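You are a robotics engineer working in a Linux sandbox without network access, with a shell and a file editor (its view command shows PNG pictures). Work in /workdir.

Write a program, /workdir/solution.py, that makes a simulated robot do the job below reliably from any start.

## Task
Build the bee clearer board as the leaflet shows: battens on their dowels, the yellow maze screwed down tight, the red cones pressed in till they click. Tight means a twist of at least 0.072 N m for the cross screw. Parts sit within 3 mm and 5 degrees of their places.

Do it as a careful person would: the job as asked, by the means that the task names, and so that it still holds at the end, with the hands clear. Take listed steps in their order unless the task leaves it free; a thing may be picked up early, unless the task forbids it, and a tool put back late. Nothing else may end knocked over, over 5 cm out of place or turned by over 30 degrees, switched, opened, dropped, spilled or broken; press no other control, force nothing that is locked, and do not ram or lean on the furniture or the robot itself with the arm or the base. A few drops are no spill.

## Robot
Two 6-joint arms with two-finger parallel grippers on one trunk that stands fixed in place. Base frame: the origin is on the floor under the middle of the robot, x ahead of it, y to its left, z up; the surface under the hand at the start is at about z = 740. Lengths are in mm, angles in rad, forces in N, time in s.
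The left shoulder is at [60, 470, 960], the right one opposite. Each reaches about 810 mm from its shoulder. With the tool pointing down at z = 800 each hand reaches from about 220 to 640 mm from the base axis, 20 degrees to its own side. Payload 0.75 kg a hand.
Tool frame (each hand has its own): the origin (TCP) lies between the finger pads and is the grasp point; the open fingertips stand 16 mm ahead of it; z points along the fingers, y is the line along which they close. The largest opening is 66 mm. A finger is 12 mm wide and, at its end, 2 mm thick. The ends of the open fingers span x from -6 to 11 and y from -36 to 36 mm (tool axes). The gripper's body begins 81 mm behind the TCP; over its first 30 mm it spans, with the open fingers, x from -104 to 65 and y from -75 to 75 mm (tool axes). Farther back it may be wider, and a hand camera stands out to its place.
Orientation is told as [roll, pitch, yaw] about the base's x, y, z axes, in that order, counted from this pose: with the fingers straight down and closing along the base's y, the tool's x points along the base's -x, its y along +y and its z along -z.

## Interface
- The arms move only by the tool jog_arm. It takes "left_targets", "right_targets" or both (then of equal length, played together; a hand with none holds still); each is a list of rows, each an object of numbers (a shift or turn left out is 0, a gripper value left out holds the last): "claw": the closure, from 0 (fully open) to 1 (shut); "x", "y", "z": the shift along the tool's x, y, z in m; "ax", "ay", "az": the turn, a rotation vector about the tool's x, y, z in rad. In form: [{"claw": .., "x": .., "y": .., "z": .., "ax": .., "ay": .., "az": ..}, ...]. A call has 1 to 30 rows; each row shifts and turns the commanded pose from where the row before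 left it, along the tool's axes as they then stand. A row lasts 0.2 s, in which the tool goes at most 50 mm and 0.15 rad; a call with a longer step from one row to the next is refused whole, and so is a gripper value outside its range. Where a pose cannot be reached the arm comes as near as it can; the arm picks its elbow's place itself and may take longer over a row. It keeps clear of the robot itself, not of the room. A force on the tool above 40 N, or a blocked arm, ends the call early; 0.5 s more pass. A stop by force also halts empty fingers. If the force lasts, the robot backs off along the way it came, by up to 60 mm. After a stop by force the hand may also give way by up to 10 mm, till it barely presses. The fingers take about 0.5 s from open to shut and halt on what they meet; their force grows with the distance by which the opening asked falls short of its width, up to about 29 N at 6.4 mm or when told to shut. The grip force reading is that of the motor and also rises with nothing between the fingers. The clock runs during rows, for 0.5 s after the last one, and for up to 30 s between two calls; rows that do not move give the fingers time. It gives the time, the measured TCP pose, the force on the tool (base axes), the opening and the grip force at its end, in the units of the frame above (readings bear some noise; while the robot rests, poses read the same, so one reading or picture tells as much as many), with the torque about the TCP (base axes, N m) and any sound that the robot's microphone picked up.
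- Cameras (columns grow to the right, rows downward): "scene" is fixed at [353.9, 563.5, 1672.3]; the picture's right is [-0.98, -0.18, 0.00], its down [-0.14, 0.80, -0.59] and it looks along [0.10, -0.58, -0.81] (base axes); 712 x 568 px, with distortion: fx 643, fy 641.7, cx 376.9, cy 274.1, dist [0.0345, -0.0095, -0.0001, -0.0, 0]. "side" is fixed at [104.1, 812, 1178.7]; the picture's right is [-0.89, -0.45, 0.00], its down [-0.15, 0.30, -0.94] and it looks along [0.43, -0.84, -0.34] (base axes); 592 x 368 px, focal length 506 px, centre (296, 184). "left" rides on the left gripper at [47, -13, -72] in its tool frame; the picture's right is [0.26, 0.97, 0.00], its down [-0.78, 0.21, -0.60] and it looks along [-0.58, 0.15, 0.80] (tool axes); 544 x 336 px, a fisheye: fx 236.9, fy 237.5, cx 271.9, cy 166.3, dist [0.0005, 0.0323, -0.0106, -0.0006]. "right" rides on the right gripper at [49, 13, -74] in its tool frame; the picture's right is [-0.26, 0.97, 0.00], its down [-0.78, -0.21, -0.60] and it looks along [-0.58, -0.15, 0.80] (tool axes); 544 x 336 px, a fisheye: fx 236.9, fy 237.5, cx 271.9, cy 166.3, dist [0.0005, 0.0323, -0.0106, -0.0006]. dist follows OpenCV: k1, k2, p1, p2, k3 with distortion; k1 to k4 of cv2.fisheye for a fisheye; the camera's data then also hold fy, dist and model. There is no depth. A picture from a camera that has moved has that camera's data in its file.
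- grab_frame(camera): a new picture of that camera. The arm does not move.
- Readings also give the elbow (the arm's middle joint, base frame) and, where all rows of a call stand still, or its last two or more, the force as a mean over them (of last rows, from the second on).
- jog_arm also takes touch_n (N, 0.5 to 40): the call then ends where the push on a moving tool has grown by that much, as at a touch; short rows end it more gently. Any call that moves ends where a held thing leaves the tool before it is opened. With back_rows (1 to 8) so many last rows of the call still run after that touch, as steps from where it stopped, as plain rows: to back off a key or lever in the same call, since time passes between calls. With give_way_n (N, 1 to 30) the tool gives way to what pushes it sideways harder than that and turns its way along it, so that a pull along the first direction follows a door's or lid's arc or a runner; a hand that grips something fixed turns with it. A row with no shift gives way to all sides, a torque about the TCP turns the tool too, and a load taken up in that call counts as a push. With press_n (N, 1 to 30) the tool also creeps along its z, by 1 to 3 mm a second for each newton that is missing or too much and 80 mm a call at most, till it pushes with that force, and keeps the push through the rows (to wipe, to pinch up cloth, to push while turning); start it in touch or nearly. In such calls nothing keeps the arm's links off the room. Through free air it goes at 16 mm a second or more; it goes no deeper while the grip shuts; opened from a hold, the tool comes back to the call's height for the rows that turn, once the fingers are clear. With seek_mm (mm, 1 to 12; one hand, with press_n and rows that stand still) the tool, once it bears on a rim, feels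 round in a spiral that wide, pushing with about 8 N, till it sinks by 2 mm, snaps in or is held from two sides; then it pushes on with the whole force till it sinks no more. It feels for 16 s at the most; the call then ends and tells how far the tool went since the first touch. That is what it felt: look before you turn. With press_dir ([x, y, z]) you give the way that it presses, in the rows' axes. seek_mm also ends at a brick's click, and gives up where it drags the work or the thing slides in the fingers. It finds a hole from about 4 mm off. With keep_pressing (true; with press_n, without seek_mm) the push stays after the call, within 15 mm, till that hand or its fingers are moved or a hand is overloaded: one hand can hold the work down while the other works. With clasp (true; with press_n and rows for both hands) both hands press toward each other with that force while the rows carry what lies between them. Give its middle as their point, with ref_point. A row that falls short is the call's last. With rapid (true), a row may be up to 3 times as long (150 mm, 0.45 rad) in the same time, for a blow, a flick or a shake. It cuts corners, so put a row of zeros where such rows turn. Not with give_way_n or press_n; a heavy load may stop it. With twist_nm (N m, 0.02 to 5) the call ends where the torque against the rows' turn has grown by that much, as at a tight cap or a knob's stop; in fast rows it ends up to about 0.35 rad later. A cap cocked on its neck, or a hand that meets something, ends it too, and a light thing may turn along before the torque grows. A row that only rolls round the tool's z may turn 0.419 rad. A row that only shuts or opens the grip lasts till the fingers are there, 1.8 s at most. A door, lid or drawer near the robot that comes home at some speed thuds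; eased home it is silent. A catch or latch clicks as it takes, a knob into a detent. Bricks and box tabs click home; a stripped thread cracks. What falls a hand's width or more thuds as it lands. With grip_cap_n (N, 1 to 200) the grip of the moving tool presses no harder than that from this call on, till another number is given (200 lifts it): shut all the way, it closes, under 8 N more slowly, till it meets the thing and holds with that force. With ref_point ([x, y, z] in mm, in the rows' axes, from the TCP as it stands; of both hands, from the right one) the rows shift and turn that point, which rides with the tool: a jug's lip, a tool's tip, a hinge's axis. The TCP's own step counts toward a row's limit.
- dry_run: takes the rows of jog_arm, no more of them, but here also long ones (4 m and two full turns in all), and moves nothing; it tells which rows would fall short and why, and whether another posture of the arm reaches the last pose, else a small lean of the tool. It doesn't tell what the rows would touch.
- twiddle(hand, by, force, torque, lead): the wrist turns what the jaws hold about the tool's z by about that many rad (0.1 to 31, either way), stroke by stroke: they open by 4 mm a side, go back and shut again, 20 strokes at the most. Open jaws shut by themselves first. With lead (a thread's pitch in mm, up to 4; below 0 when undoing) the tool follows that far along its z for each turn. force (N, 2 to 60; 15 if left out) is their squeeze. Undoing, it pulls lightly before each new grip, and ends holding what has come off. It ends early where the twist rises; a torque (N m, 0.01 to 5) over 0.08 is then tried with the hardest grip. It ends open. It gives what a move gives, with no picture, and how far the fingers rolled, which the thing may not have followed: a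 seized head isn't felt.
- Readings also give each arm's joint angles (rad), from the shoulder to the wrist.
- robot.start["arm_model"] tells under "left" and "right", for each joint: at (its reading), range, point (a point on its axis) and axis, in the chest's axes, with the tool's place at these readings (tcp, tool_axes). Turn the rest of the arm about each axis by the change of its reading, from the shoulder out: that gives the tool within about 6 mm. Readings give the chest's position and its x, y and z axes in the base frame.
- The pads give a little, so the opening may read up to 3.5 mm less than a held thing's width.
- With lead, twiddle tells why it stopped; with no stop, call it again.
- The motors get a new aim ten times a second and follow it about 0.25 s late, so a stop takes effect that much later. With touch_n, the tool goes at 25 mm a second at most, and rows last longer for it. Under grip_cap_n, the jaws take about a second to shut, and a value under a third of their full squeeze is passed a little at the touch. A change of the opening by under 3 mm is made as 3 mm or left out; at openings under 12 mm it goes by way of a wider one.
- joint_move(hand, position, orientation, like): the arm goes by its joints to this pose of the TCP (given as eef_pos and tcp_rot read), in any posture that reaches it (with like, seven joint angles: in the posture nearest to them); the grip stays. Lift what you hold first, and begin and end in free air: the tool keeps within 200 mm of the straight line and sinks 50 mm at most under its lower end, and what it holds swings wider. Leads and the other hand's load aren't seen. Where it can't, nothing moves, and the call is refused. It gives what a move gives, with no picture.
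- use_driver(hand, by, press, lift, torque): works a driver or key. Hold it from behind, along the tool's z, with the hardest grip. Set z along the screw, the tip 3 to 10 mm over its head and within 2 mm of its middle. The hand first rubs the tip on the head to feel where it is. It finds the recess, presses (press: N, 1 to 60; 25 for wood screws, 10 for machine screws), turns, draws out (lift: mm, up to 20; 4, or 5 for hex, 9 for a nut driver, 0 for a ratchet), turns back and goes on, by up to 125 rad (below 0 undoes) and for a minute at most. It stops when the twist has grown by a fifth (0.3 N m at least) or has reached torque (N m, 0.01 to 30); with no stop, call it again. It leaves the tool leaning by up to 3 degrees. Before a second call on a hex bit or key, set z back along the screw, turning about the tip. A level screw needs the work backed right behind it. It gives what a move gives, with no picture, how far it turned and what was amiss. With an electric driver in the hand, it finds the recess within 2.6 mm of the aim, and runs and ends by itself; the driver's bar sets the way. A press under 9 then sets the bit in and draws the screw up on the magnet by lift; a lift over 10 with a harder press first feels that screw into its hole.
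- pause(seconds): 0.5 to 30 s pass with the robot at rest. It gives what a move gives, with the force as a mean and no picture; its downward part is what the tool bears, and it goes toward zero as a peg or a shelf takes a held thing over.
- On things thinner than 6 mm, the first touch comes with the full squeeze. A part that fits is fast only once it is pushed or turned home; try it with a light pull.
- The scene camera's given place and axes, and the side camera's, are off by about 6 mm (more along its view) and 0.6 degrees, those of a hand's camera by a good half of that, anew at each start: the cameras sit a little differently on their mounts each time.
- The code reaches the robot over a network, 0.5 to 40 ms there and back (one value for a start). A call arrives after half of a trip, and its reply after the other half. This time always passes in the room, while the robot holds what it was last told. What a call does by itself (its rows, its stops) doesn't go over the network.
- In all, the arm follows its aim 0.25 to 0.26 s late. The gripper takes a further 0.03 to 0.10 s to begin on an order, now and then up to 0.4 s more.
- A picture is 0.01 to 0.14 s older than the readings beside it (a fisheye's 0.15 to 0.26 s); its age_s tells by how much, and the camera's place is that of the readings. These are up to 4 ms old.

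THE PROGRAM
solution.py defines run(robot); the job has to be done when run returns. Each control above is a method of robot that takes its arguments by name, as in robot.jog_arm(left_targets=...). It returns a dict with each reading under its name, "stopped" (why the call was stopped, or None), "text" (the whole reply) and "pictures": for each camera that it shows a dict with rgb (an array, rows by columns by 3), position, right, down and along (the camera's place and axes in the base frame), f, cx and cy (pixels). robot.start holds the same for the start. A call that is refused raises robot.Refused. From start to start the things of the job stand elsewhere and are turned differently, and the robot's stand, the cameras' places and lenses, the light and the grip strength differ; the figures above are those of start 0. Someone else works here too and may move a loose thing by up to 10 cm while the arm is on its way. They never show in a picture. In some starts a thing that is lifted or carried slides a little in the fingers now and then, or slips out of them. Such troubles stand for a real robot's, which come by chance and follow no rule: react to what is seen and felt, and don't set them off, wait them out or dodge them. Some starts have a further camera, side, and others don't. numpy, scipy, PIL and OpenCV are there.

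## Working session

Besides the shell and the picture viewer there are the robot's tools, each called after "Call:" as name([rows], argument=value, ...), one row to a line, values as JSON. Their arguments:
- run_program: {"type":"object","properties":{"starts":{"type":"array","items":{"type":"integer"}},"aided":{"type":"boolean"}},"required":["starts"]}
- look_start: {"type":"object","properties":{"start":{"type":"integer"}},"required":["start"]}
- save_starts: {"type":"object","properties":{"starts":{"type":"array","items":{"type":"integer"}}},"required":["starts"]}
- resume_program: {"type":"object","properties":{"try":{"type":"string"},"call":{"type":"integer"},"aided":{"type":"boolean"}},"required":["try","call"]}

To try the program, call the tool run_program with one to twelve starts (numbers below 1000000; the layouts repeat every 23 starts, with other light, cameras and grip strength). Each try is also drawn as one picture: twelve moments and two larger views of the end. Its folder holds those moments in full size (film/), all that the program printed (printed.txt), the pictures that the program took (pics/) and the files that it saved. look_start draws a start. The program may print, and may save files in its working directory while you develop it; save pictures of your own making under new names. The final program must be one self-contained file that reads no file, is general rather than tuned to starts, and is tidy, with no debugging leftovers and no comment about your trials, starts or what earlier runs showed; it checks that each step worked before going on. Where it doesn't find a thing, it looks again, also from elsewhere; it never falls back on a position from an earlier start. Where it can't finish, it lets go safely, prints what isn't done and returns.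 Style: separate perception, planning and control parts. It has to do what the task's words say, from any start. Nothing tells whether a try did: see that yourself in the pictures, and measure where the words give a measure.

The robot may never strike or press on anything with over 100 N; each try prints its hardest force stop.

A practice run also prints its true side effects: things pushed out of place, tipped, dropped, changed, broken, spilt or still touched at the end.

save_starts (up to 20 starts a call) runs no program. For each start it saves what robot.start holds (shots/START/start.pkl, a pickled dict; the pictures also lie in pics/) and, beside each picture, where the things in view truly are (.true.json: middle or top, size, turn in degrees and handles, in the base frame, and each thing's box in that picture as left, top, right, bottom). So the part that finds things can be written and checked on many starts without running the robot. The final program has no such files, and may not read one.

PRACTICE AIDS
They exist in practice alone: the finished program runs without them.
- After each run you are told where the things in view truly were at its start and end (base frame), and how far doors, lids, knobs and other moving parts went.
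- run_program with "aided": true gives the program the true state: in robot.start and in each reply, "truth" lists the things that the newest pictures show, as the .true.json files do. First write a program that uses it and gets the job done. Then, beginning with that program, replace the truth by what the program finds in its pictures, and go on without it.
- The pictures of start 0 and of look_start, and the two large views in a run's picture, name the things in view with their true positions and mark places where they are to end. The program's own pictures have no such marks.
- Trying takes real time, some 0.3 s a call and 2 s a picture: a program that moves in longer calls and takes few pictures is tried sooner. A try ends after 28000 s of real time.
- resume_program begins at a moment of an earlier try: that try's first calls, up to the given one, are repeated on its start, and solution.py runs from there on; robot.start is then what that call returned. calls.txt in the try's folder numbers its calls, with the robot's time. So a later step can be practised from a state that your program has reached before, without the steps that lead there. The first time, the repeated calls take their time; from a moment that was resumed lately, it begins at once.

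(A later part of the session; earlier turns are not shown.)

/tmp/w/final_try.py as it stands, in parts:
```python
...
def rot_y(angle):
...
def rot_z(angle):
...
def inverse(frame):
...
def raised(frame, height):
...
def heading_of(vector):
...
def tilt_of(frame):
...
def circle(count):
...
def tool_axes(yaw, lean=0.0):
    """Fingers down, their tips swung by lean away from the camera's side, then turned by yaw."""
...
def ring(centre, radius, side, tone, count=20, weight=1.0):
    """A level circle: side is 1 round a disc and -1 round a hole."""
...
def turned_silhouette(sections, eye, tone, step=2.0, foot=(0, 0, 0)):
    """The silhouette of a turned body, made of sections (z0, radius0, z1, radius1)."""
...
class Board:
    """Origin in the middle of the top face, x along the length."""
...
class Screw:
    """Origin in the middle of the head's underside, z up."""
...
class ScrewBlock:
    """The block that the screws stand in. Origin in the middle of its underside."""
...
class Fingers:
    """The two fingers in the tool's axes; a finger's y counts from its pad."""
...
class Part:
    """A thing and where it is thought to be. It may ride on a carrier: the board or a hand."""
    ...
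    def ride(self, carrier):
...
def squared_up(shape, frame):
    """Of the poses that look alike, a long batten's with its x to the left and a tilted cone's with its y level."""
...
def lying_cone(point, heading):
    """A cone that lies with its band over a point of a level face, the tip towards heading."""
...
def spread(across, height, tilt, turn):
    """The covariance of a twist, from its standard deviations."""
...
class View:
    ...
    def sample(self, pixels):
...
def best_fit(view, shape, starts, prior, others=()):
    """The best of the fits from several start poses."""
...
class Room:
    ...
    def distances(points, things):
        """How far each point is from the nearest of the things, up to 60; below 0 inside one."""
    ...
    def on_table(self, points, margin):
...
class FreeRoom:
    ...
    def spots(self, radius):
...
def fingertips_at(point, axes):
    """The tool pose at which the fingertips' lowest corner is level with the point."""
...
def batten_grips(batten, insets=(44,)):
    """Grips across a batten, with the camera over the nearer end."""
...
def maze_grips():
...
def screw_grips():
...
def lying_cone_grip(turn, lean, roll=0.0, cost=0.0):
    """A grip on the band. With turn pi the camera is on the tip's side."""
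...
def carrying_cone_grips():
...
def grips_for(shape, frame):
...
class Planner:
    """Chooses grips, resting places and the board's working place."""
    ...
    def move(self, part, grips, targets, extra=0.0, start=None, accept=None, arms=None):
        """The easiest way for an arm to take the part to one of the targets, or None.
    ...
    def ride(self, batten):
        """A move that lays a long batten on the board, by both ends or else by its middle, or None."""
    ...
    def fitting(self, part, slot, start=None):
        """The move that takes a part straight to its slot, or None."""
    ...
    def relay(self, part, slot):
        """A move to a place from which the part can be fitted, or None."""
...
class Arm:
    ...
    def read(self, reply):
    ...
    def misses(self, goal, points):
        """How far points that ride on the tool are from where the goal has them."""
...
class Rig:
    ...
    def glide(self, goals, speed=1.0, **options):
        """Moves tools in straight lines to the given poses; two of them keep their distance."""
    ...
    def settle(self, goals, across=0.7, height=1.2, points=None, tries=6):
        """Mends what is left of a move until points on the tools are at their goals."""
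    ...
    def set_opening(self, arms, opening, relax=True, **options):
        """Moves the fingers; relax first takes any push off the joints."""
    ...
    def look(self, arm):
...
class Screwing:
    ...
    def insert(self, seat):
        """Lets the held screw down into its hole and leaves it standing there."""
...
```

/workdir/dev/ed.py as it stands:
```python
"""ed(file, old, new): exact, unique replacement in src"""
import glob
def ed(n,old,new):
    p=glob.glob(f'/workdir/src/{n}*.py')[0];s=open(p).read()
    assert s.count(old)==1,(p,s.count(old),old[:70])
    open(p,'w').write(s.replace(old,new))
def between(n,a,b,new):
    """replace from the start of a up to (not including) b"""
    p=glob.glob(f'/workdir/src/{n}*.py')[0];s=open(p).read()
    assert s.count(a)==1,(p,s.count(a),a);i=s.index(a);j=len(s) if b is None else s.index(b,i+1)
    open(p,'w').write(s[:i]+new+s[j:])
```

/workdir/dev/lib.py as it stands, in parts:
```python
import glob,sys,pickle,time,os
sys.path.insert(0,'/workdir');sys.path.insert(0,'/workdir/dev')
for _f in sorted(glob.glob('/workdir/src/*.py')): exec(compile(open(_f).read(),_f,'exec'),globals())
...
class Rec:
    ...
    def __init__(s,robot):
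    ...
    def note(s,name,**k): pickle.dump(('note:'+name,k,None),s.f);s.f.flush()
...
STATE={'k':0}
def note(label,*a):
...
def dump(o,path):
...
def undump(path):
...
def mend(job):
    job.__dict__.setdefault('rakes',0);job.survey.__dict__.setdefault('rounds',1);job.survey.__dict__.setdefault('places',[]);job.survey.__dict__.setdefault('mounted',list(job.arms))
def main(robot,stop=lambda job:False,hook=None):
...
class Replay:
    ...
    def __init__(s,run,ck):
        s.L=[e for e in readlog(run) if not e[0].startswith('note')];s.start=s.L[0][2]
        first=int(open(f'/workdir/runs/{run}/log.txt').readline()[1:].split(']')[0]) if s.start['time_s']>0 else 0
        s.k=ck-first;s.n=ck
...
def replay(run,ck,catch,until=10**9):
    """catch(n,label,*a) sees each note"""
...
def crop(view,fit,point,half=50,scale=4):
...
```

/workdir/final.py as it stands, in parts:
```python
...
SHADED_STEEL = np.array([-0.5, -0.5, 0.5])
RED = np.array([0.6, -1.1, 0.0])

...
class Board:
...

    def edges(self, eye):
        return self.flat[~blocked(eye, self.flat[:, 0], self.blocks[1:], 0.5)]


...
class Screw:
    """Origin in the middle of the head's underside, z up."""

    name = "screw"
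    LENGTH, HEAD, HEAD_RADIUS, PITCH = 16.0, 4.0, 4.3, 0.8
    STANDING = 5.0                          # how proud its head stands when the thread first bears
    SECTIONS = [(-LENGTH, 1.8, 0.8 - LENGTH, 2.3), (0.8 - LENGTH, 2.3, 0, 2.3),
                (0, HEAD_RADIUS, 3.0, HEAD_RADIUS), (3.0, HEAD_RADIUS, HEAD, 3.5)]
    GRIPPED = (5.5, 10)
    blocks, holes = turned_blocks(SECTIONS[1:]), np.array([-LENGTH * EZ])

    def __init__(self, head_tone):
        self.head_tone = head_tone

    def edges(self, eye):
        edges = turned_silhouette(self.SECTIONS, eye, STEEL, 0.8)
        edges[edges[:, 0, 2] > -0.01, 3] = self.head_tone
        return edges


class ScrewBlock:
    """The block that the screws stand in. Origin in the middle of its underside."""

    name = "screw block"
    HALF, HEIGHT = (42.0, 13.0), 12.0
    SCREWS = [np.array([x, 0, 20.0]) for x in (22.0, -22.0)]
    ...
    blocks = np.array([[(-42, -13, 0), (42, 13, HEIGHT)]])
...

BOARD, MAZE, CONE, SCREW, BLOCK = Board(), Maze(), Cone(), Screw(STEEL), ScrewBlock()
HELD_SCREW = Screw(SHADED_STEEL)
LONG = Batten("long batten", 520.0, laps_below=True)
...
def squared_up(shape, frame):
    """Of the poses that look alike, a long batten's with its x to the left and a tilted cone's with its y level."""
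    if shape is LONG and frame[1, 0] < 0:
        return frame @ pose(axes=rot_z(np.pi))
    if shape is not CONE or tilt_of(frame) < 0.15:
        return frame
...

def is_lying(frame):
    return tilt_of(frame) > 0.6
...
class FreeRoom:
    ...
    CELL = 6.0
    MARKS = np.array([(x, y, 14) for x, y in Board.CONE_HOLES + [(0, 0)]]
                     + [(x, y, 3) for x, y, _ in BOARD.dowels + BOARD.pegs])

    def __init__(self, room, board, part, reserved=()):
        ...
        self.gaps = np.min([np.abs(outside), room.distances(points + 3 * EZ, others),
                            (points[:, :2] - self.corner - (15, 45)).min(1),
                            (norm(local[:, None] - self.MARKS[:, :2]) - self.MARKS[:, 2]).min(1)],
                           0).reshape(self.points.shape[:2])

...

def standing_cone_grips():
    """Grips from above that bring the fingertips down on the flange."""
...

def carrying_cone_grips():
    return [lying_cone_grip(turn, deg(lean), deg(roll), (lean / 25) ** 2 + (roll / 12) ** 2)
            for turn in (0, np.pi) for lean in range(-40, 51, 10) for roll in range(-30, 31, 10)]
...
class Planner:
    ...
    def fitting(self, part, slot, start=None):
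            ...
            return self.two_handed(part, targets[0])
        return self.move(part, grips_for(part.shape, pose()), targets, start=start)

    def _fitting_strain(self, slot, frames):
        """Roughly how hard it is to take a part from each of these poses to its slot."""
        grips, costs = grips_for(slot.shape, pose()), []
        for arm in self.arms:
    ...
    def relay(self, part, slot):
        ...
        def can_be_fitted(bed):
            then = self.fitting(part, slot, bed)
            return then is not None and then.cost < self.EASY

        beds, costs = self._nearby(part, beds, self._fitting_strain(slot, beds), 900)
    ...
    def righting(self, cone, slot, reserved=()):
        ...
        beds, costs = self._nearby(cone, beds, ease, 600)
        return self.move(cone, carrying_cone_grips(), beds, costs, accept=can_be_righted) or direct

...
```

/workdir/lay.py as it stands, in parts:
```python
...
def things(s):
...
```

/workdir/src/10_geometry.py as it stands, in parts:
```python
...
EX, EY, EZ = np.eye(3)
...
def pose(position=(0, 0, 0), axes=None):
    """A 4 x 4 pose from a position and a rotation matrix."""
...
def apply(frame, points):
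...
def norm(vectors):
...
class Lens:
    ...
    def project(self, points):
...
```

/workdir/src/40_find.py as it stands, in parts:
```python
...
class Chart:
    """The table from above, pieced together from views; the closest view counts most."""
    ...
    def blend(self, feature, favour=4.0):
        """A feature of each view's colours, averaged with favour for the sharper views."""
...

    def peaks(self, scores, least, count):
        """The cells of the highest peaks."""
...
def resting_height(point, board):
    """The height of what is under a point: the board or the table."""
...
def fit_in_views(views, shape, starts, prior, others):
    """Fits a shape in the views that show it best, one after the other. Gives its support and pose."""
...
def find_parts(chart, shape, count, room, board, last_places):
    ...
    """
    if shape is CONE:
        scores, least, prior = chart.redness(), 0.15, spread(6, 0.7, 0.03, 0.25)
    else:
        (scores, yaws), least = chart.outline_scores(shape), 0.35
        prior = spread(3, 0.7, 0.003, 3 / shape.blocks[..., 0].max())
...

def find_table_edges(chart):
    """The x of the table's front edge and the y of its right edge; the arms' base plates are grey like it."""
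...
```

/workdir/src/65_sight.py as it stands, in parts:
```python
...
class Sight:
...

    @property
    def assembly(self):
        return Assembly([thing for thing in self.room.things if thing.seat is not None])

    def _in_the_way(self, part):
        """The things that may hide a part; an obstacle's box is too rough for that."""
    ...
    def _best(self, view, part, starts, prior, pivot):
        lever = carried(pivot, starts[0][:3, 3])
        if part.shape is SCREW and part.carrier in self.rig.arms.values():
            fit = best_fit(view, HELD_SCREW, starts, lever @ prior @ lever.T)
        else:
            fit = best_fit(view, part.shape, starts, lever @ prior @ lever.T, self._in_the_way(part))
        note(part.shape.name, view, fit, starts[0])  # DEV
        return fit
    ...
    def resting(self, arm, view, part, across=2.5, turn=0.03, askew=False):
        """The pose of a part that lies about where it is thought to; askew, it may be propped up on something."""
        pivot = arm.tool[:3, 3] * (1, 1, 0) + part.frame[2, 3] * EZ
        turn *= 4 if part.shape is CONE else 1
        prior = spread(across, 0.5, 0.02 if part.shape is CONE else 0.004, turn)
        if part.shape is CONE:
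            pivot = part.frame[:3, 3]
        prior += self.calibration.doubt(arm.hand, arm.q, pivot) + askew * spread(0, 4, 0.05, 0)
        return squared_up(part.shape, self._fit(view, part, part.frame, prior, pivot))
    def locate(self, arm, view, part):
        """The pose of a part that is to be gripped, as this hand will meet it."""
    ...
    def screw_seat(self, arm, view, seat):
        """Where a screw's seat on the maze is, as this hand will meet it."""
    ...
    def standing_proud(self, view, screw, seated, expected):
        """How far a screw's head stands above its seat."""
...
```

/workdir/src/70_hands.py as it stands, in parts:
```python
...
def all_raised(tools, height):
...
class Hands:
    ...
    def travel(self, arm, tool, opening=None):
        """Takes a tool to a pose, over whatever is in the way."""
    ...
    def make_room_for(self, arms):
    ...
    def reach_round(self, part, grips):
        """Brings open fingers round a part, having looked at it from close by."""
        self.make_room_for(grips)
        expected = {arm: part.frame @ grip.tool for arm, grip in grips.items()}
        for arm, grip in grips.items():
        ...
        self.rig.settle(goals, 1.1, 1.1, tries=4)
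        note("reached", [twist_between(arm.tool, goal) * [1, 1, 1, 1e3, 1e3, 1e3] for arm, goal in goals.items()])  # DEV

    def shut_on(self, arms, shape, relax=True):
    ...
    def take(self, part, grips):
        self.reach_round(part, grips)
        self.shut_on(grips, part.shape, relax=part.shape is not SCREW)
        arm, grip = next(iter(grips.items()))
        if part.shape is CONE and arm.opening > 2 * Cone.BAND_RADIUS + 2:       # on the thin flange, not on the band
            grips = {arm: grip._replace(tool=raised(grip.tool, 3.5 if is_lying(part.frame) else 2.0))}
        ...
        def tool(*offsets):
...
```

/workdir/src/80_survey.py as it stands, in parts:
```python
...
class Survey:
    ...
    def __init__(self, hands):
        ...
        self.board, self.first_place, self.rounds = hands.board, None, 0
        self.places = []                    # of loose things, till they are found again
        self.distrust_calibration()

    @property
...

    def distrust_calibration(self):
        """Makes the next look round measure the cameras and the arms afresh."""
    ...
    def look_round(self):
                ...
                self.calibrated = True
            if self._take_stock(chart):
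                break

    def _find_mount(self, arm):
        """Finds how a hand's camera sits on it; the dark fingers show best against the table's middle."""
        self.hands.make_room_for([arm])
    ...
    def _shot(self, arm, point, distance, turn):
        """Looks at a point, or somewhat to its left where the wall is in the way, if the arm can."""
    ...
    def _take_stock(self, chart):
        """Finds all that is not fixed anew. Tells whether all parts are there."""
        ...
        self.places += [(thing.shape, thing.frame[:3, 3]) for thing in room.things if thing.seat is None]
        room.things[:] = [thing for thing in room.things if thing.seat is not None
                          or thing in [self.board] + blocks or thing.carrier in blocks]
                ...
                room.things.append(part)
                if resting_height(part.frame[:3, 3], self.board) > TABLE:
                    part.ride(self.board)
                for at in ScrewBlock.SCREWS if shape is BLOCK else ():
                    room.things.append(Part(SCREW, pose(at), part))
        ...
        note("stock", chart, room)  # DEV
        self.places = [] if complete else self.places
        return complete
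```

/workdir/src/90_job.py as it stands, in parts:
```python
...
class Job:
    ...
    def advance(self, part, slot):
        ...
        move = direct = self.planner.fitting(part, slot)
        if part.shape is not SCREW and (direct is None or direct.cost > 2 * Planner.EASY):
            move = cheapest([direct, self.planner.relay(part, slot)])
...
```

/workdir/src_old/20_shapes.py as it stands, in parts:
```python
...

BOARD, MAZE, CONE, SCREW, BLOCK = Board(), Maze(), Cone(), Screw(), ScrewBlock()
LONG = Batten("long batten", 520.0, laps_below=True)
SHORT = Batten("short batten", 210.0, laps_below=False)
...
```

View /workdir/v/a.png

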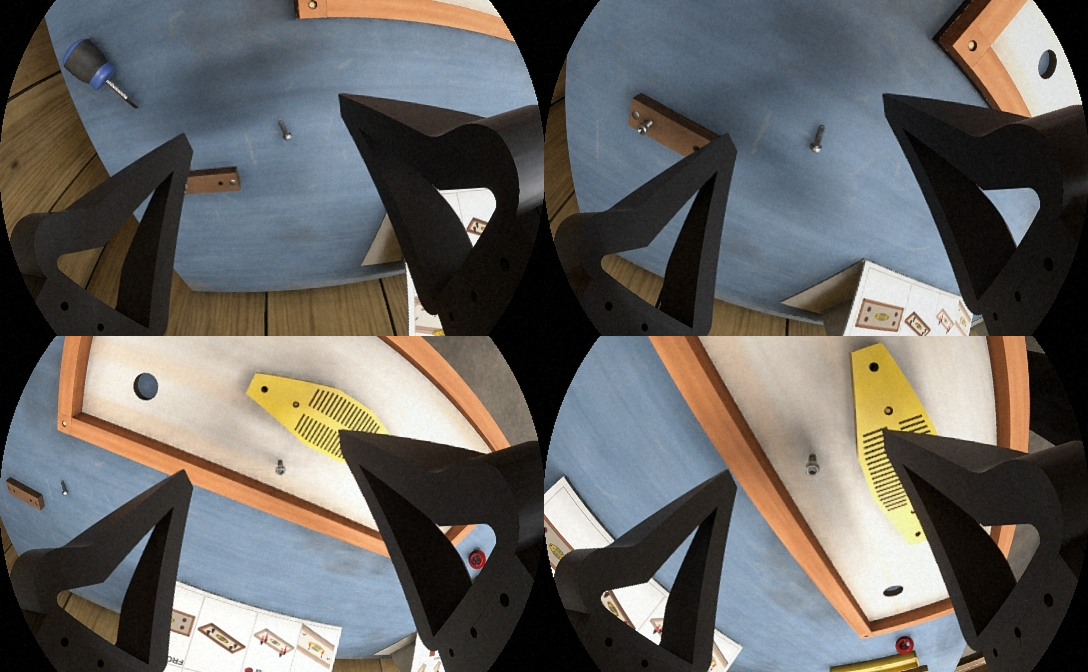

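```bash
cd /workdir && grep -n "def tool_axes" -A8 src/10_geometry.py; grep -h -A1 "WORK .* screw" runs/06[1-7]*/log.txt runs/074*/log.txt | grep " fit " | awk '{print int($5/4+0.5)*4}' | sort -n | uniq -c | tr '\n' ' '
cat > dev/b1.py <<'E'
"""collect hover views of the block: which holes hold a screw"""
import sys;sys.path.insert(0,'/workdir/dev')
from lib import *
out=[]
for d in sorted(glob.glob('runs/074*')):
    run=d.split('/')[-1]
    for m in re.finditer(r'\[(\d+)\] WORK \w+ screw',open(d+'/log.txt').read()):
        ck=int(m.group(1));got=[]
        def catch(n,l,*a):
            if l=='screw block':
                job=STATE['job'];full=[any(norm(s.local[:3,3]-at)<1 for s in job.room.of(SCREW) if s.seat is None) for at in BLOCK.SCREWS]
                out.append((run,a[0],a[1].frame,full));raise Stop
        try: replay(run,ck,catch,ck+6)
        except Exception as e: print(run,ck,repr(e)[:80])
dump(out,'data/block.ck');print(len(out))
E
python dev/b1.py
cat > dev/b2.py <<'E'
import sys;sys.path.insert(0,'/workdir/dev')
from lib import *
out=undump('data/block.ck');ims=[]
for run,v,f,full in out:
    row=[]
    for at,is_full in zip(BLOCK.SCREWS,full):
        s=f@pose(at);r=[]
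        for tone in (STEEL,SHADED_STEEL,-BROWN):
            fit=best_fit(v,Screw(tone),[s]*2,spread(0.5,0.5,0.01,0.001),[Part(BLOCK,f)]);r.append('%.2f/%2d'%(fit.support,fit.found))
        hole=v.sample(v.project(apply(f,np.array([at-8*EZ+d for d in [(0,0,0),(1,0,0),(-1,0,0),(0,1,0),(0,-1,0)]])))[None])[0]
        wood=v.sample(v.project(apply(f,np.array([at*(0.4,1,0.6)])))[None])[0]
        row.append(('FULL ' if is_full else 'empty')+' '+' '.join(r)+' hole %.2f'%(hole.mean()/wood.mean()))
        ims.append(crop(v,None,s[:3,3]-3*EZ,22,3))
    print(run[-3:],' | '.join(row))
ims+=[ims[0]*0]*(-len(ims)%10)
cv2.imwrite('v/a.png',np.vstack([np.hstack(ims[i:i+10]) for i in range(0,len(ims),10)]))
E
python dev/b2.py
```

```text
100:def tool_axes(yaw, lean=0.0):
101-    """Fingers down, their tips swung by lean away from the camera's side, then turned by yaw."""
102-    return rot_z(yaw) @ rot_y(-lean) @ DOWN
103-
104-
105-class Kinematics:
106-    """One arm's chain: waist, shoulder, elbow and a three-joint wrist."""
107-
108-    UPPER, FORE, HAND = np.array([60.0, 0.0, 300.0]), 300.0, 199.7
      9 0      20 4       1 8      20 12      18 16       8 24      24 28       2 32 20
133 FULL  0.03/ 0 0.23/ 5 0.26/ 6 hole 3.03 | FULL  0.00/ 0 0.32/ 7 0.25/ 5 hole 2.12
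133 empty 0.02/ 0 0.02/ 0 0.02/ 0 hole 0.12 | FULL  0.00/ 0 0.19/ 5 0.28/ 7 hole 1.90
143 FULL  0.00/ 0 0.37/ 8 0.92/22 hole 1.16 | FULL  0.03/ 0 0.25/ 7 0.83/27 hole 2.67
143 empty 0.00/ 0 0.03/ 0 0.02/ 0 hole 0.09 | FULL  0.00/ 0 0.02/ 0 0.62/14 hole 0.99
149 FULL  0.27/ 6 0.00/ 0 0.61/13 hole 2.01 | FULL  0.09/ 1 0.00/ 0 0.63/13 hole 2.72
149 empty 0.00/ 0 0.00/ 0 0.00/ 0 hole 0.04 | FULL  0.00/ 0 0.00/ 0 0.50/11 hole 1.37
161 FULL  0.46/10 0.27/ 6 0.88/20 hole 1.45 | FULL  0.24/ 5 0.20/ 4 0.90/20 hole 2.66
161 empty 0.02/ 0 0.03/ 0 0.02/ 0 hole 0.08 | FULL  0.40/ 9 0.23/ 5 0.87/20 hole 1.25
169 FULL  0.18/ 4 0.14/ 3 0.39/10 hole 2.32 | FULL  0.00/ 0 0.21/ 4 0.12/ 2 hole 2.09
169 empty 0.02/ 0 0.02/ 0 0.02/ 0 hole 0.13 | FULL  0.22/ 5 0.40/10 0.44/11 hole 1.39
174 FULL  0.00/ 0 0.17/ 4 0.48/12 hole 1.77 | FULL  0.00/ 0 0.00/ 0 0.50/11 hole 2.95
174 empty 0.03/ 0 0.03/ 0 0.03/ 0 hole 0.07 | FULL  0.00/ 0 0.18/ 4 0.46/11 hole 1.72
176 FULL  0.17/ 4 0.04/ 1 0.50/12 hole 2.17 | FULL  0.11/ 2 0.37/ 8 0.25/ 6 hole 2.83
176 empty 0.00/ 0 0.00/ 0 0.00/ 0 hole 0.08 | FULL  0.21/ 5 0.06/ 1 0.52/13 hole 1.88
192 FULL  0.00/ 0 0.00/ 0 0.11/ 3 hole 3.03 | FULL  0.00/ 0 0.00/ 0 0.00/ 0 hole 3.22
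192 empty 0.00/ 0 0.00/ 0 0.00/ 0 hole 0.11 | FULL  0.00/ 0 0.00/ 0 0.20/ 5 hole 1.63
200 FULL  0.29/ 5 0.00/ 0 0.93/19 hole 2.12 | FULL  0.00/ 0 0.01/ 0 0.83/16 hole 2.60
200 empty 0.03/ 0 0.05/ 1 0.05/ 1 hole 0.43 | FULL  0.17/ 3 0.00/ 0 0.88/18 hole 1.42
213 FULL  0.20/ 4 0.18/ 4 0.81/18 hole 1.64 | FULL  0.00/ 0 0.14/ 3 0.60/13 hole 2.46
213 empty 0.02/ 0 0.05/ 1 0.00/ 0 hole 0.26 | FULL  0.21/ 4 0.05/ 1 0.68/15 hole 0.90
```

```bash
cd /workdir && cp -r src src_074 && python - <<'E'
import sys
sys.path.insert(0,'/workdir/dev')
from ed import *
# shapes
ed('20','RED = np.array([0.6, -1.1, 0.0])','DARK_STEEL = np.array([0.0, -0.3, -0.7])\nRED = np.array([0.6, -1.1, 0.0])')
ed('20','''    GRIPPED = (5.5, 10)
''','''    LYING_TILT = deg(82.5)
    GRIPPED = (5.5, 10)
''')
ed('20','''    def __init__(self, head_tone):
        self.head_tone = head_tone

    def edges(self, eye):
        edges = turned_silhouette(self.SECTIONS, eye, STEEL, 0.8)''','''    def __init__(self, head_tone=STEEL, shank_tone=STEEL):
        self.head_tone, self.shank_tone = head_tone, shank_tone

    def edges(self, eye):
        edges = turned_silhouette(self.SECTIONS, eye, self.shank_tone, 0.8)''')
ed('20','Screw(STEEL), ScrewBlock()\nHELD_SCREW = Screw(SHADED_STEEL)','Screw(), ScrewBlock()\nHELD_SCREW, LOOSE_SCREW = Screw(SHADED_STEEL), Screw(DARK_STEEL, DARK_STEEL)')
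ed('20','''its x to the left and a tilted cone's with its y level."""''','''its x to the left and a round part's with its y level."""''')
ed('20','if shape is not CONE or tilt_of(frame) < 0.15:','if shape not in (CONE, SCREW) or tilt_of(frame) < 0.15:')
ed('20','''def is_lying(frame):''','''def lying_screw(point, heading):
    """A screw that lies with its head's rim on a point of a level face, the tip away from heading."""
    return pose(point + Screw.HEAD_RADIUS * EZ, rot_z(heading) @ rot_y(Screw.LYING_TILT))


def is_lying(frame):''')
# finding
ed('40','''    def peaks(self, scores''','''    def specks(self):
        """How much darker each cell is than all round it."""
        def darkness(colours):
            light = np.uint8(40 * np.log(colours @ np.float32(-DARK_STEEL) + 8))
            around = cv2.morphologyEx(light, cv2.MORPH_CLOSE, np.ones((int(16 / self.cell) | 1,) * 2))
            return (around - light) / 40
        return cv2.GaussianBlur(self.blend(darkness, 1.0), (0, 0), 3 / self.cell)

    def peaks(self, scores''')
ed('40','''def find_table_edges(chart):''','''def screws_in_block(view, block):
    """The block's places at which a screw hides the black hole."""
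    def light(x):
        points = ring(np.array([x, 0, ScrewBlock.HEIGHT]), 1.0, 1, PALE, 6)[:, 0]
        return view.sample(view.project(apply(block, points))[None]).mean()

    return [at for at in ScrewBlock.SCREWS if light(at[0]) > 0.65 * light(0.4 * at[0])]


def find_loose_screw(chart, room, board):
    """The pose of a screw that lies or stands on the table or the board, or None."""
    known = [thing for thing in room.things if not isinstance(thing.shape, Lump)]
    scores = chart.specks() * room.on_table(chart.points, 5)
    points = chart.points[scores > 0.1]
    scores[scores > 0.1] *= ((room.distances(points + 3 * EZ, [thing for thing in room.things if thing is not board]) > 6)
                             & (Board.gaps_to_marks(apply(inverse(board.frame), points)) > 4))
    for cell in chart.peaks(scores, 0.1, 6):
        point = chart.points[cell] * (1, 1, 0)
        point[2] = resting_height(point, board)
        starts = [lying_screw(point + 5 * rot_z(heading)[:, 0], heading) for heading in circle(16)]
        support, frame = fit_in_views(chart.views, LOOSE_SCREW, starts + [pose(point + Screw.LENGTH * EZ)],
                                      spread(3, 0.5, 0.02, 0.2), known)
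        note("find screw", float(scores[cell]), point[:2], float(support))  # DEV
        if support > 0.66:
            return squared_up(SCREW, frame)
    return None


def find_table_edges(chart):''')
ed('20','''    def edges(self, eye):
        return self.flat[''','''    def gaps_to_marks(self, points):
        """How far points are from the nearest hole, dowel or peg, seen from above."""
        marks = np.array([(x, y, 14) for x, y in self.CONE_HOLES + [(0, 0)]]
                         + [(x, y, 3) for x, y, _ in self.dowels + self.pegs])
        return (norm(points[:, None, :2] - marks[:, :2]) - marks[:, 2]).min(1)

    def edges(self, eye):
        return self.flat[''')
ed('40','Board.gaps_to_marks','BOARD.gaps_to_marks')
ed('50','''    MARKS = np.array([(x, y, 14) for x, y in Board.CONE_HOLES + [(0, 0)]]
                     + [(x, y, 3) for x, y, _ in BOARD.dowels + BOARD.pegs])
''','')
ed('50','''(points[:, :2] - self.corner - (15, 45)).min(1),
                            (norm(local[:, None] - self.MARKS[:, :2]) - self.MARKS[:, 2]).min(1)],
                           0)''','''(points[:, :2] - self.corner - (15, 45)).min(1), BOARD.gaps_to_marks(local)],
                           0)''')
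E
cat > dev/b3.py <<'E'
import sys;sys.path.insert(0,'/workdir/dev')
import lib
from lib import *
lib.note=lambda *a:print('  ',*a)
ims=[]
for run in sys.argv[1:]:
    job,out=undump(f'runs/{run}/drop.ck')
    groups={}
    for v,p in out: groups.setdefault(tuple(p),[]).append(v)
    for p,views in groups.items():
        t=time.time();ch=Chart(views,2.0);f=find_loose_screw(ch,job.room,job.board)
        print(run,np.array(p),None if f is None else (f[:3,3],apply(f,-6*EZ),np.degrees([tilt_of(f),heading_of(f[:3,2])])),'%.1fs'%(time.time()-t))
        for v in views[:2]:
            fit=None if f is None else best_fit(v,LOOSE_SCREW,[f],spread(1,0.5,0.02,0.05))
            ims.append(crop(v,fit,np.array(p) if f is None else f[:3,3],25,5))
ims+=[ims[0]*0]*(-len(ims)%4)
cv2.imwrite('v/a.png',np.vstack([np.hstack(ims[i:i+4]) for i in range(0,len(ims),4)]))
E
python dev/b3.py 075_start161
```

```text
   find screw 0.5090580391608195 [ 614. -386.] 0.8158956221728826
075_start161 [ 603.11 -388.85  745.  ] (array([ 618.5 , -382.71,  744.34]), array([ 612.88, -384.66,  743.57]), array([82.56, 19.09])) 2.2s
   find screw 0.9073717246364075 [456. 254.] 0.0
   find screw 0.6805955496244688 [468. 308.] 0.0
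   find screw 0.6066812127936152 [ 608. -378.] 0.0
   find screw 0.5154909264386002 [ 648. -438.] 0.0
   find screw 0.48033692844220555 [440. 306.] 0.0
   find screw 0.45758021375609215 [ 464. -130.] 0.8842296362498769
075_start161 [ 457.85 -128.84  745.  ] (array([ 461.74, -132.66,  764.81]), array([ 461.87, -132.49,  758.81]), array([   2.07, -126.76])) 3.6s
```

```bash
cd /workdir && python - <<'E'
import sys
sys.path.insert(0,'/workdir/dev')
from ed import *
between('40','def find_loose_screw','def find_table_edges','''def find_loose_screw(chart, around, room, board):
    """The pose of a screw that lies or stands on the table or the board around a point, or None."""
    others = [thing for thing in room.things if thing is not board]
    scores = chart.specks() * room.on_table(chart.points, 5) * (norm((chart.points - around)[..., :2]) < 90)
    points = chart.points[scores > 0.1]
    scores[scores > 0.1] *= np.minimum(room.distances(points + 3 * EZ, others),
                                       BOARD.gaps_to_marks(apply(inverse(board.frame), points))) > 4
    for cell in chart.peaks(scores, 0.1, 6):
        point = chart.points[cell] * (1, 1, 0)
        point[2] = resting_height(point, board)
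        starts = [lying_screw(point + 5 * rot_z(heading)[:, 0], heading) for heading in circle(16)]
        starts.append(pose(point + Screw.LENGTH * EZ))
        support, frame = fit_in_views(chart.views, LOOSE_SCREW, starts, spread(3, 0.5, 0.02, 0.2),
                                      [thing for thing in room.things if not isinstance(thing.shape, Lump)])
        note("find screw", float(scores[cell]), point[:2], float(support))  # DEV
        if support > 0.66:
            return squared_up(SCREW, frame)
    return None


''')
# planning
ed('50','''def standing_cone_grips():''','''def lying_screw_grip(turn, lean, roll=0.0, cost=0.0):
    """A grip on the head. With turn 0 the camera is on the tip's side."""
    axes, opening = rot(roll * EX) @ tool_axes(turn, lean), 15
    point = np.array([1.5 + 3.9 * axes[0, 2], 0, 0.5 + opening / 2 * abs(axes[2, 1])])
    return Grip(inverse(lying_screw(np.zeros(3), 0)) @ fingertips_at(point, axes), opening, cost)


def standing_cone_grips():''')
ed('50','''def carrying_cone_grips():
    return [lying_cone_grip(turn, deg(lean), deg(roll), (lean / 25) ** 2 + (roll / 12) ** 2)''','''def carrying_grips(shape):
    """Grips for a cone or a screw that is to stay lying."""
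    grip = lying_cone_grip if shape is CONE else lying_screw_grip
    return [grip(turn, deg(lean), deg(roll), (lean / 25) ** 2 + (roll / 12) ** 2)''')
ed('50','''    if shape is CONE:
        return carrying_cone_grips() if is_lying(frame) else standing_cone_grips()
    return batten_grips(SHORT, (98, 72, 44)) if shape is SHORT else maze_grips() if shape is MAZE else screw_grips()
''','''    if shape in (CONE, SCREW):
        return carrying_grips(shape) if is_lying(frame) else standing_cone_grips() if shape is CONE else screw_grips()
    return batten_grips(SHORT, (98, 72, 44)) if shape is SHORT else maze_grips()


def seating_grips(shape, frame):
    """The grips that take a part from a pose to its seat; a lying screw is swung upright on the way."""
    if shape is SCREW and is_lying(frame):
        return [lying_screw_grip(0, deg(lean)) for lean in (-40, -37)]
    return grips_for(shape, frame)
''')
ed('50','self.move(cone, carrying_cone_grips(), beds','self.move(cone, carrying_grips(CONE), beds')
ed('50','''        return self.move(part, grips_for(part.shape, pose()), targets, start=start)''','''        return self.move(part, seating_grips(part.shape, part.frame), targets, start=start)''')
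ed('50','grips, costs = grips_for(slot.shape, pose()), []','grips, costs = seating_grips(slot.shape, frames[0]), []')
ed('50','''        if shape is CONE:
            return np.array([lying_cone(spot, heading) for spot in self.spots(38) for heading in circle(12)])''','''        if shape in (CONE, SCREW):
            lying = lying_cone if shape is CONE else lying_screw
            return np.array([lying(spot, heading) for spot in self.spots(38) for heading in circle(12)])''')
ed('50','then.cost < self.EASY\n','then.cost < self.EASY * (2 if part.shape is SCREW else 1)\n')
# sight
ed('65','''        if part.shape is SCREW and part.carrier in self.rig.arms.values():
            fit = best_fit(view, HELD_SCREW, starts, lever @ prior @ lever.T)
        else:
            fit = best_fit(view, part.shape, starts, lever @ prior @ lever.T, self._in_the_way(part))
''','''        shape, others = part.shape, self._in_the_way(part)
        if shape is SCREW and part.seat is None:
            shape, others = (HELD_SCREW, ()) if part.carrier in self.rig.arms.values() else (LOOSE_SCREW, others)
        fit = best_fit(view, shape, starts, lever @ prior @ lever.T, others)
''')
ed('65','''        pivot = arm.tool[:3, 3] * (1, 1, 0) + part.frame[2, 3] * EZ
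        turn *= 4 if part.shape is CONE else 1
        prior = spread(across, 0.5, 0.02 if part.shape is CONE else 0.004, turn)
        if part.shape is CONE:
            pivot = part.frame[:3, 3]
''','''        if part.shape in (CONE, SCREW):
            pivot, prior = part.frame[:3, 3], spread(across, 0.5, 0.02, 4 * turn)
        else:
            pivot, prior = arm.tool[:3, 3] * (1, 1, 0) + part.frame[2, 3] * EZ, spread(across, 0.5, 0.004, turn)
''')
# hands
between('70','        expected = {arm: part.frame','        note("reached"','''        narrow = min(grip.opening for grip in grips.values()) < 20          # such fingers would hide the part
        for arm, grip in grips.items():
            self.travel(arm, raised(part.frame @ grip.tool, self.HOVER), 40 if narrow else grip.opening)
        goals = {arm: self.sight.locate(arm, self.rig.look(arm), part) @ grip.tool for arm, grip in grips.items()}
        for arm, grip in grips.items() if narrow else ():
            self.rig.set_opening([arm], grip.opening)
        if any(norm(arm.misses(goal, [np.zeros(3)])[0, :2]) > 3 for arm, goal in goals.items()):
            self.rig.glide(all_raised(goals, 24))
        for _ in range(3):
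            self.rig.glide(all_raised(goals, 7))
            self.rig.glide(goals, free=False)
            self.rig.settle(goals, 1.1, 1.1, tries=4)
            if all(norm(arm.misses(goal, [Fingers.PAD])[0]) < (1.8 if part.shape is SCREW else 3.5)
                   for arm, goal in goals.items()):
                break
''')
ed('70','''        self.reach_round(part, grips)
        self.shut_on(grips, part.shape, relax''','''        self.reach_round(part, grips)
        if part.shape is SCREW:
            part.ride(None)                 # no longer counted on to stand in the block
        self.shut_on(grips, part.shape, relax''')
ed('90','if part.shape is not SCREW and (direct is None or direct.cost > 2 * Planner.EASY):','if (part.shape is not SCREW or is_lying(part.frame)) and (direct is None or direct.cost > 2 * Planner.EASY):')
# survey
ed('80','''            if self._take_stock(chart):
                break
''','''            if self._take_stock(chart):
                break
        if self.room.of(BLOCK) and self.screws_missing:
            self._find_screws()
''')
ed('80','''    def distrust_calibration(self):''','''    @property
    def screws_missing(self):
        return len(ScrewBlock.SCREWS) - len(self.room.of(SCREW))

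    def distrust_calibration(self):''')
ed('80','''        self.places = []                    # of loose things, till they are found again
''','''        self.places = []                    # of loose things, till they are found again
        self.screw_places = []              # where screws were lost
''')
ed('80','''        room.things[:] = [thing''','''        self.screw_places += [screw.frame[:3, 3] for screw in room.of(SCREW)
                              if screw.seat is None and screw.carrier not in blocks]
        room.things[:] = [thing''')
ed('80','''                if resting_height(part.frame[:3, 3], self.board) > TABLE:
                    part.ride(self.board)
''','''                self._note_carrier(part)
''')
ed('80','''        self.places = [] if complete else self.places
        return complete
''','''        self.places = [] if complete else self.places
        return complete

    def _note_carrier(self, part):
        if resting_height(part.frame[:3, 3], self.board) > TABLE:
            part.ride(self.board)

    def _close_shots(self, point, turns):
        """Views of a point from the nearer arm."""
        arm = min(self.rig.arms.values(), key=lambda arm: norm(arm.shoulder - point))
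        self.hands.make_room_for([arm])
        shots = [self._shot(arm, point, 165, turn) for turn in turns]
        return [shot for shot in shots if shot is not None]

    def _find_screws(self):
        """Looks for lost screws: in the block, in the maze's holes, and round the places where they were lost."""
        room, (block,) = self.room, self.room.of(BLOCK)
        for view, arm, _, _ in self._close_shots(block.frame[:3, 3], [0]):
            with contextlib.suppress(Mishap):
                filled = screws_in_block(view, self.sight.resting(arm, view, block))
                room.things[:] = [thing for thing in room.things if thing.carrier is not block]
                room.things += [Part(SCREW, pose(at), block) for at in filled]
        for seat in [slot.seats[0] for slot in SLOTS if slot.shape is SCREW]:
            point = (self.board.frame @ seat)[:3, 3]
            if self.screws_missing and any(norm((point - place)[:2]) < 8 for place in self.screw_places):
                self._look_into_maze(seat)
        asides = [np.zeros(3)] + [110 * rot_z(heading)[:, 0] for heading in circle(6)]
        for aside, place in itertools.product(asides, self.screw_places[::-1][:2]):
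            if self.screws_missing:
                self._look_for_screw(place * (1, 1, 0) + aside + TABLE * EZ)
        self.screw_places = self.screw_places if self.screws_missing else []

    def _look_into_maze(self, seat):
        screw = Part(SCREW, raised(seat, Screw.STANDING), self.board)
        screw.seat = seat
        if all(norm(other.frame[:3, 3] - screw.frame[:3, 3]) > 10 for other in self.room.of(SCREW)):
            for view, arm, _, _ in self._close_shots(screw.frame[:3, 3], [0]):
                with contextlib.suppress(Mishap):
                    self.sight.standing_proud(view, screw, self.sight.screw_seat(arm, view, seat), Screw.STANDING)
                    self.room.things.append(screw)

    def _look_for_screw(self, point):
        shots = self._close_shots(point, [0, 0.7, -0.7]) if self.room.on_table(point, 0) else []
        if shots:
            frame = find_loose_screw(Chart([shot.view for shot in shots], 2.0), point, self.room, self.board)
            if frame is not None:
                self.room.things.append(Part(SCREW, frame))
                self._note_carrier(self.room.things[-1])
''')
E
sed -i "s/job.survey.__dict__.setdefault('places',\[\]);/job.survey.__dict__.setdefault('places',[]);job.survey.__dict__.setdefault('screw_places',[]);/" dev/lib.py
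cat > dev/b4.py <<'E'
import sys;sys.path.insert(0,'/workdir/dev')
import lib
from lib import *
lib.note=lambda *a:None
job,out=undump('runs/075_start161/drop.ck');slots=[s for s in SLOTS if s.shape is SCREW]
show=lambda m:None if m is None else ('%.1f'%m.cost,[a.hand for a in m.grips],m.target[:3,3],[round(np.degrees(tilt_of(DOWN@(m.target@g.tool)[:3,:3]))) for g in m.grips.values()])
for p in [(618,-383,740),(690,-420,740),(450,-230,749),(540,-300,740)]:
  for h in (20,110,200,290):
    s=Part(SCREW,lying_screw(np.array(p,float),deg(h)));job.room.things.append(s)
    t=time.time();print(p,h,show(job.planner.fitting(s,slots[1])),show(job.planner.relay(s,slots[1])),'%.1f'%(time.time()-t))
    job.room.things.remove(s)
# empty maze holes
arm=job.arms[1]
for v,p in out[2:]:
  for sl in slots:
    s=Part(SCREW,raised(sl.seats[0],5),job.board);s.seat=sl.seats[0];st=s.frame
    f=job.sight._best(v,s,[st]*3,spread(0.25,1.2,0.015,0.001),st[:3,3]);print('empty hole',f.support,f.found,f.missed)
E
python dev/b4.py
```

```text
(618, -383, 740) 20 None ('5.4', ['right'], array([ 578. , -415. ,  744.3]), [10]) 2.9
(618, -383, 740) 110 ('5.3', ['right'], array([ 405.61, -174.66,  764.  ]), [42]) ('4.9', ['right'], array([ 614. , -379. ,  744.3]), [10]) 3.0
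(618, -383, 740) 200 None ('5.2', ['right'], array([ 614. , -379. ,  744.3]), [10]) 2.8
(618, -383, 740) 290 None ('5.1', ['right'], array([ 578. , -415. ,  744.3]), [10]) 2.9
(690, -420, 740) 20 None ('6.8', ['right'], array([ 596. , -469. ,  744.3]), [20]) 2.7
(690, -420, 740) 110 None ('10.6', ['right'], array([ 650. , -397. ,  744.3]), [22]) 2.7
(690, -420, 740) 200 ('9.4', ['right'], array([ 405.61, -174.66,  764.  ]), [46]) ('6.5', ['right'], array([ 668. , -397. ,  744.3]), [20]) 2.7
(690, -420, 740) 290 None ('11.0', ['right'], array([ 578. , -415. ,  744.3]), [22]) 2.5
(450, -230, 749) 20 ('14.1', ['right'], array([ 405.61, -174.66,  764.  ]), [46]) ('4.7', ['right'], array([ 452. , -217. ,  753.3]), [10]) 1.8
(450, -230, 749) 110 ('5.6', ['right'], array([ 405.61, -174.66,  764.  ]), [46]) ('4.7', ['right'], array([ 452. , -217. ,  753.3]), [10]) 2.0
(450, -230, 749) 200 None ('4.7', ['right'], array([ 452. , -217. ,  753.3]), [10]) 1.7
(450, -230, 749) 290 None ('4.7', ['right'], array([ 452. , -217. ,  753.3]), [10]) 1.8
(540, -300, 740) 20 None ('5.1', ['right'], array([ 560. , -307. ,  744.3]), [10]) 1.7
(540, -300, 740) 110 None ('5.1', ['right'], array([ 560. , -307. ,  744.3]), [10]) 2.7
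(540, -300, 740) 200 None ('5.1', ['right'], array([ 560. , -307. ,  744.3]), [10]) 3.3
(540, -300, 740) 290 ('5.4', ['right'], array([ 405.61, -174.66,  764.  ]), [42]) ('5.1', ['right'], array([ 560. , -307. ,  744.3]), [10]) 3.3
empty hole 0.0 0.0 1.0
empty hole 0.0 0.0 0.9590930638716159
empty hole 0.0 0.0 0.9040915942697596
empty hole 0.0 0.0 0.9684865263308292
```

```bash
cd /workdir && cat > solution.py <<'E'
import sys
sys.path.insert(0,'/workdir/dev')
import lib
from lib import *
def hook(job):
    job.survey.screw_places=[np.array([604,-387,800.]),np.array([460,-130,800.])]
def run(robot): lib.main(robot,hook=hook,stop=lambda job:job.mishaps>4 or sum(s.seat is not None for s in job.room.of(SCREW))==2)
E
```

```text
(no output)
```

Call:
resume_program(try="runs/075_start161", call=293)

```text
start 161: the program ran to its end; ended at 948 s after 251 calls; force stops 0; side effects: none; picture: runs/076_start161/film.png
truly, at the start (base frame, mm): clearer board middle [553.0, -136.0, 753.0], turned -91.0 degrees; long batten middle [347.0, -143.0, 749.0], turned -86.0 degrees; short batten middle [579.0, 189.0, 749.0], turned -12.0 degrees; long batten middle [403.0, -122.0, 749.0], turned -91.0 degrees; short batten middle [655.0, 297.0, 749.0], turned -173.0 degrees; escape maze middle [557.0, -447.0, 745.0], turned -1.0 degrees; escape cone middle [334.0, 197.0, 752.0], turned 156.0 degrees; escape cone middle [452.0, 293.0, 752.0], turned 133.0 degrees; escape cone middle [408.0, -451.0, 752.0], turned -42.0 degrees; escape cone middle [350.0, -531.0, 752.0], turned -74.0 degrees; cross screw middle [667.0, -458.0, 754.0], turned -90.0 degrees; cross screw middle [667.0, -502.0, 754.0], turned -90.0 degrees; stubby screwdriver middle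 [524.0, -548.0, 756.0], turned 31.0 degrees
truly, at the end (base frame, mm): clearer board middle [404.0, -103.0, 753.0], turned -90.0 degrees; long batten middle [499.0, -103.0, 758.0], turned -90.0 degrees; short batten middle [404.0, 147.0, 758.0], turned 0.0 degrees; long batten middle [308.0, -103.0, 758.0], turned -90.0 degrees; short batten middle [403.0, -353.0, 758.0], turned 0.0 degrees; escape maze middle [404.0, -104.0, 754.0], turned 90.0 degrees; escape cone middle [334.0, 197.0, 752.0], turned 156.0 degrees; escape cone middle [452.0, 293.0, 752.0], turned 133.0 degrees; escape cone middle [408.0, -451.0, 752.0], turned -42.0 degrees; escape cone middle [350.0, -531.0, 752.0], turned -74.0 degrees; cross screw middle [613.0, -382.0, 743.0], turned -74.0 degrees; stubby screwdriver middle [524.0, -548.0, 756.0], turned 31.0 degrees; wing nut middle [476.0, 635.0, 862.0], turned -30.0 degrees; scrap tray middle [545.0, 450.0, 751.0], turned -90.0 degrees; roof board middle [505.0, 685.0, 845.0], turned -30.0 degrees; nest board middle [505.0, 685.0, 829.0], turned -30.0 degrees
Mishap: the screw is not seen where it was.
Mishap: the screw is not seen where it was.
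Mishap: no screw can be taken where it lies.
Mishap: the screw is not seen where it was.
Mishap: the screw is not seen where it was.
stopped
```

```bash
cd /workdir && grep -v "travel\|board #\|find cone\|stock" runs/076_start161/log.txt | cut -c1-150 | head -50; cat dev/m.sh
```

```text
[293] CK t=486 cpu=1 wall=0
[322] screw block #17 0.99 70 w0.92 (1.5 1.7 0.1 -1.4 0.6 -0.0)
[328] find screw 0.44 (464.0 -130.0) 0.79
[334] find screw 0.49 (648.0 -444.0) 0.66
[335] CK t=567 cpu=21 wall=102
[335] WORK right screw (461.6 -131.8 764.6)
[335] fit right 0.00 1.56
[337] screw #27 0.68 21 w0.57 (-0.1 0.0 -0.1 -3.1 15.8 6.9)
[339] reached (-0.7 0.1 0.6 1.0 -4.6 -2.7)
[340] shut 7.90 26.70
[345] maze #29 1.00 56 w0.98 (-0.2 0.1 0.1 -0.5 -1.1 1.7)
[345] screw #30 0.97 14 w0.89 (1.0 -1.0 -0.1 57.3 1.2 0.4)
[352] peck (0.0 -0.0 0.0) (-1.2 -0.6 -3.1)
[353] down -5.96 (0.2 0.3 1.6)
[354] down -8.74 (0.8 0.5 1.1)
[355] in #31
[357] CK t=597 cpu=23 wall=147
[357] WORK left screw (655.4 -443.4 744.5)
[357] shift screw right 21.38 (524.0 -451.0 744.3) 82.50
[359] screw #32 0.65 3 w0.21 (1.8 -0.2 0.1 -0.8 -0.3 23.2)
[359] screw #33 0.60 3 w0.19 (1.8 -0.2 0.0 -0.3 -0.1 36.3)
[359] screw #34 0.61 3 w0.19 (1.6 -0.2 0.4 -2.8 -0.5 28.2)
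[359] MISHAP the screw is not seen where it was
[362] CK t=608 cpu=26 wall=160
[391] screw block #52 0.99 66 w0.90 (2.1 2.2 0.1 -0.6 -0.2 0.4)
[397] find screw 0.52 (614.0 -386.0) 0.83
[398] CK t=673 cpu=41 wall=246
[398] WORK left screw (619.3 -381.4 744.4)
[398] shift screw right 4.94 (596.0 -379.0 744.3) 82.50
[400] screw #59 0.34 10 w0.27 (0.7 -4.4 -0.1 0.6 -0.7 -160.2)
[400] screw #60 0.33 10 w0.28 (0.7 -4.4 -0.1 0.1 -0.2 -169.2)
[400] screw #61 0.36 11 w0.31 (1.8 -4.4 -2.1 1.7 -1.5 -150.3)
[400] MISHAP the screw is not seen where it was
[403] CK t=684 cpu=45 wall=261
[432] screw block #78 0.96 62 w0.74 (1.6 2.1 -0.3 -0.2 1.4 -0.1)
[438] find screw 0.48 (670.0 -436.0) 0.77
[439] CK t=746 cpu=59 wall=345
[439] WORK left screw (672.7 -441.9 744.3)
[439] MISHAP no screw can be taken where it lies
[442] CK t=751 cpu=59 wall=349
[471] screw block #102 0.98 67 w0.85 (1.1 2.0 -0.3 -0.8 1.7 -0.5)
[477] find screw 0.65 (614.0 -386.0) 0.81
[478] CK t=816 cpu=76 wall=435
[478] WORK left screw (618.7 -381.1 744.4)
[478] shift screw right 5.06 (560.0 -379.0 744.3) 82.50
[480] screw #109 0.35 10 w0.27 (-0.1 -4.2 -0.1 0.4 0.5 -138.9)
[480] screw #110 0.39 12 w0.36 (0.7 -4.7 -0.2 -0.1 0.8 -202.2)
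[480] screw #111 0.43 12 w0.38 (2.1 -3.9 -4.4 -1.2 9.0 -130.6)
[480] MISHAP the screw is not seen where it was
[483] CK t=828 cpu=80 wall=449
#!/bin/bash
# m.sh run cols scale k1 k2 ... : montage of noted pictures
r=$1;c=$2;s=$3;shift 3;f=""
for k in "$@"; do f="$f $(ls /workdir/runs/$r*/v/$(printf %03d $k)*.jpg | head -1)"; done
python /workdir/mont.py /workdir/v/a.png $c $s $f
```

```bash
cd /workdir && bash dev/m.sh 076_start161 2 1.3 32 59 27 109
```

```text
(no output)
```

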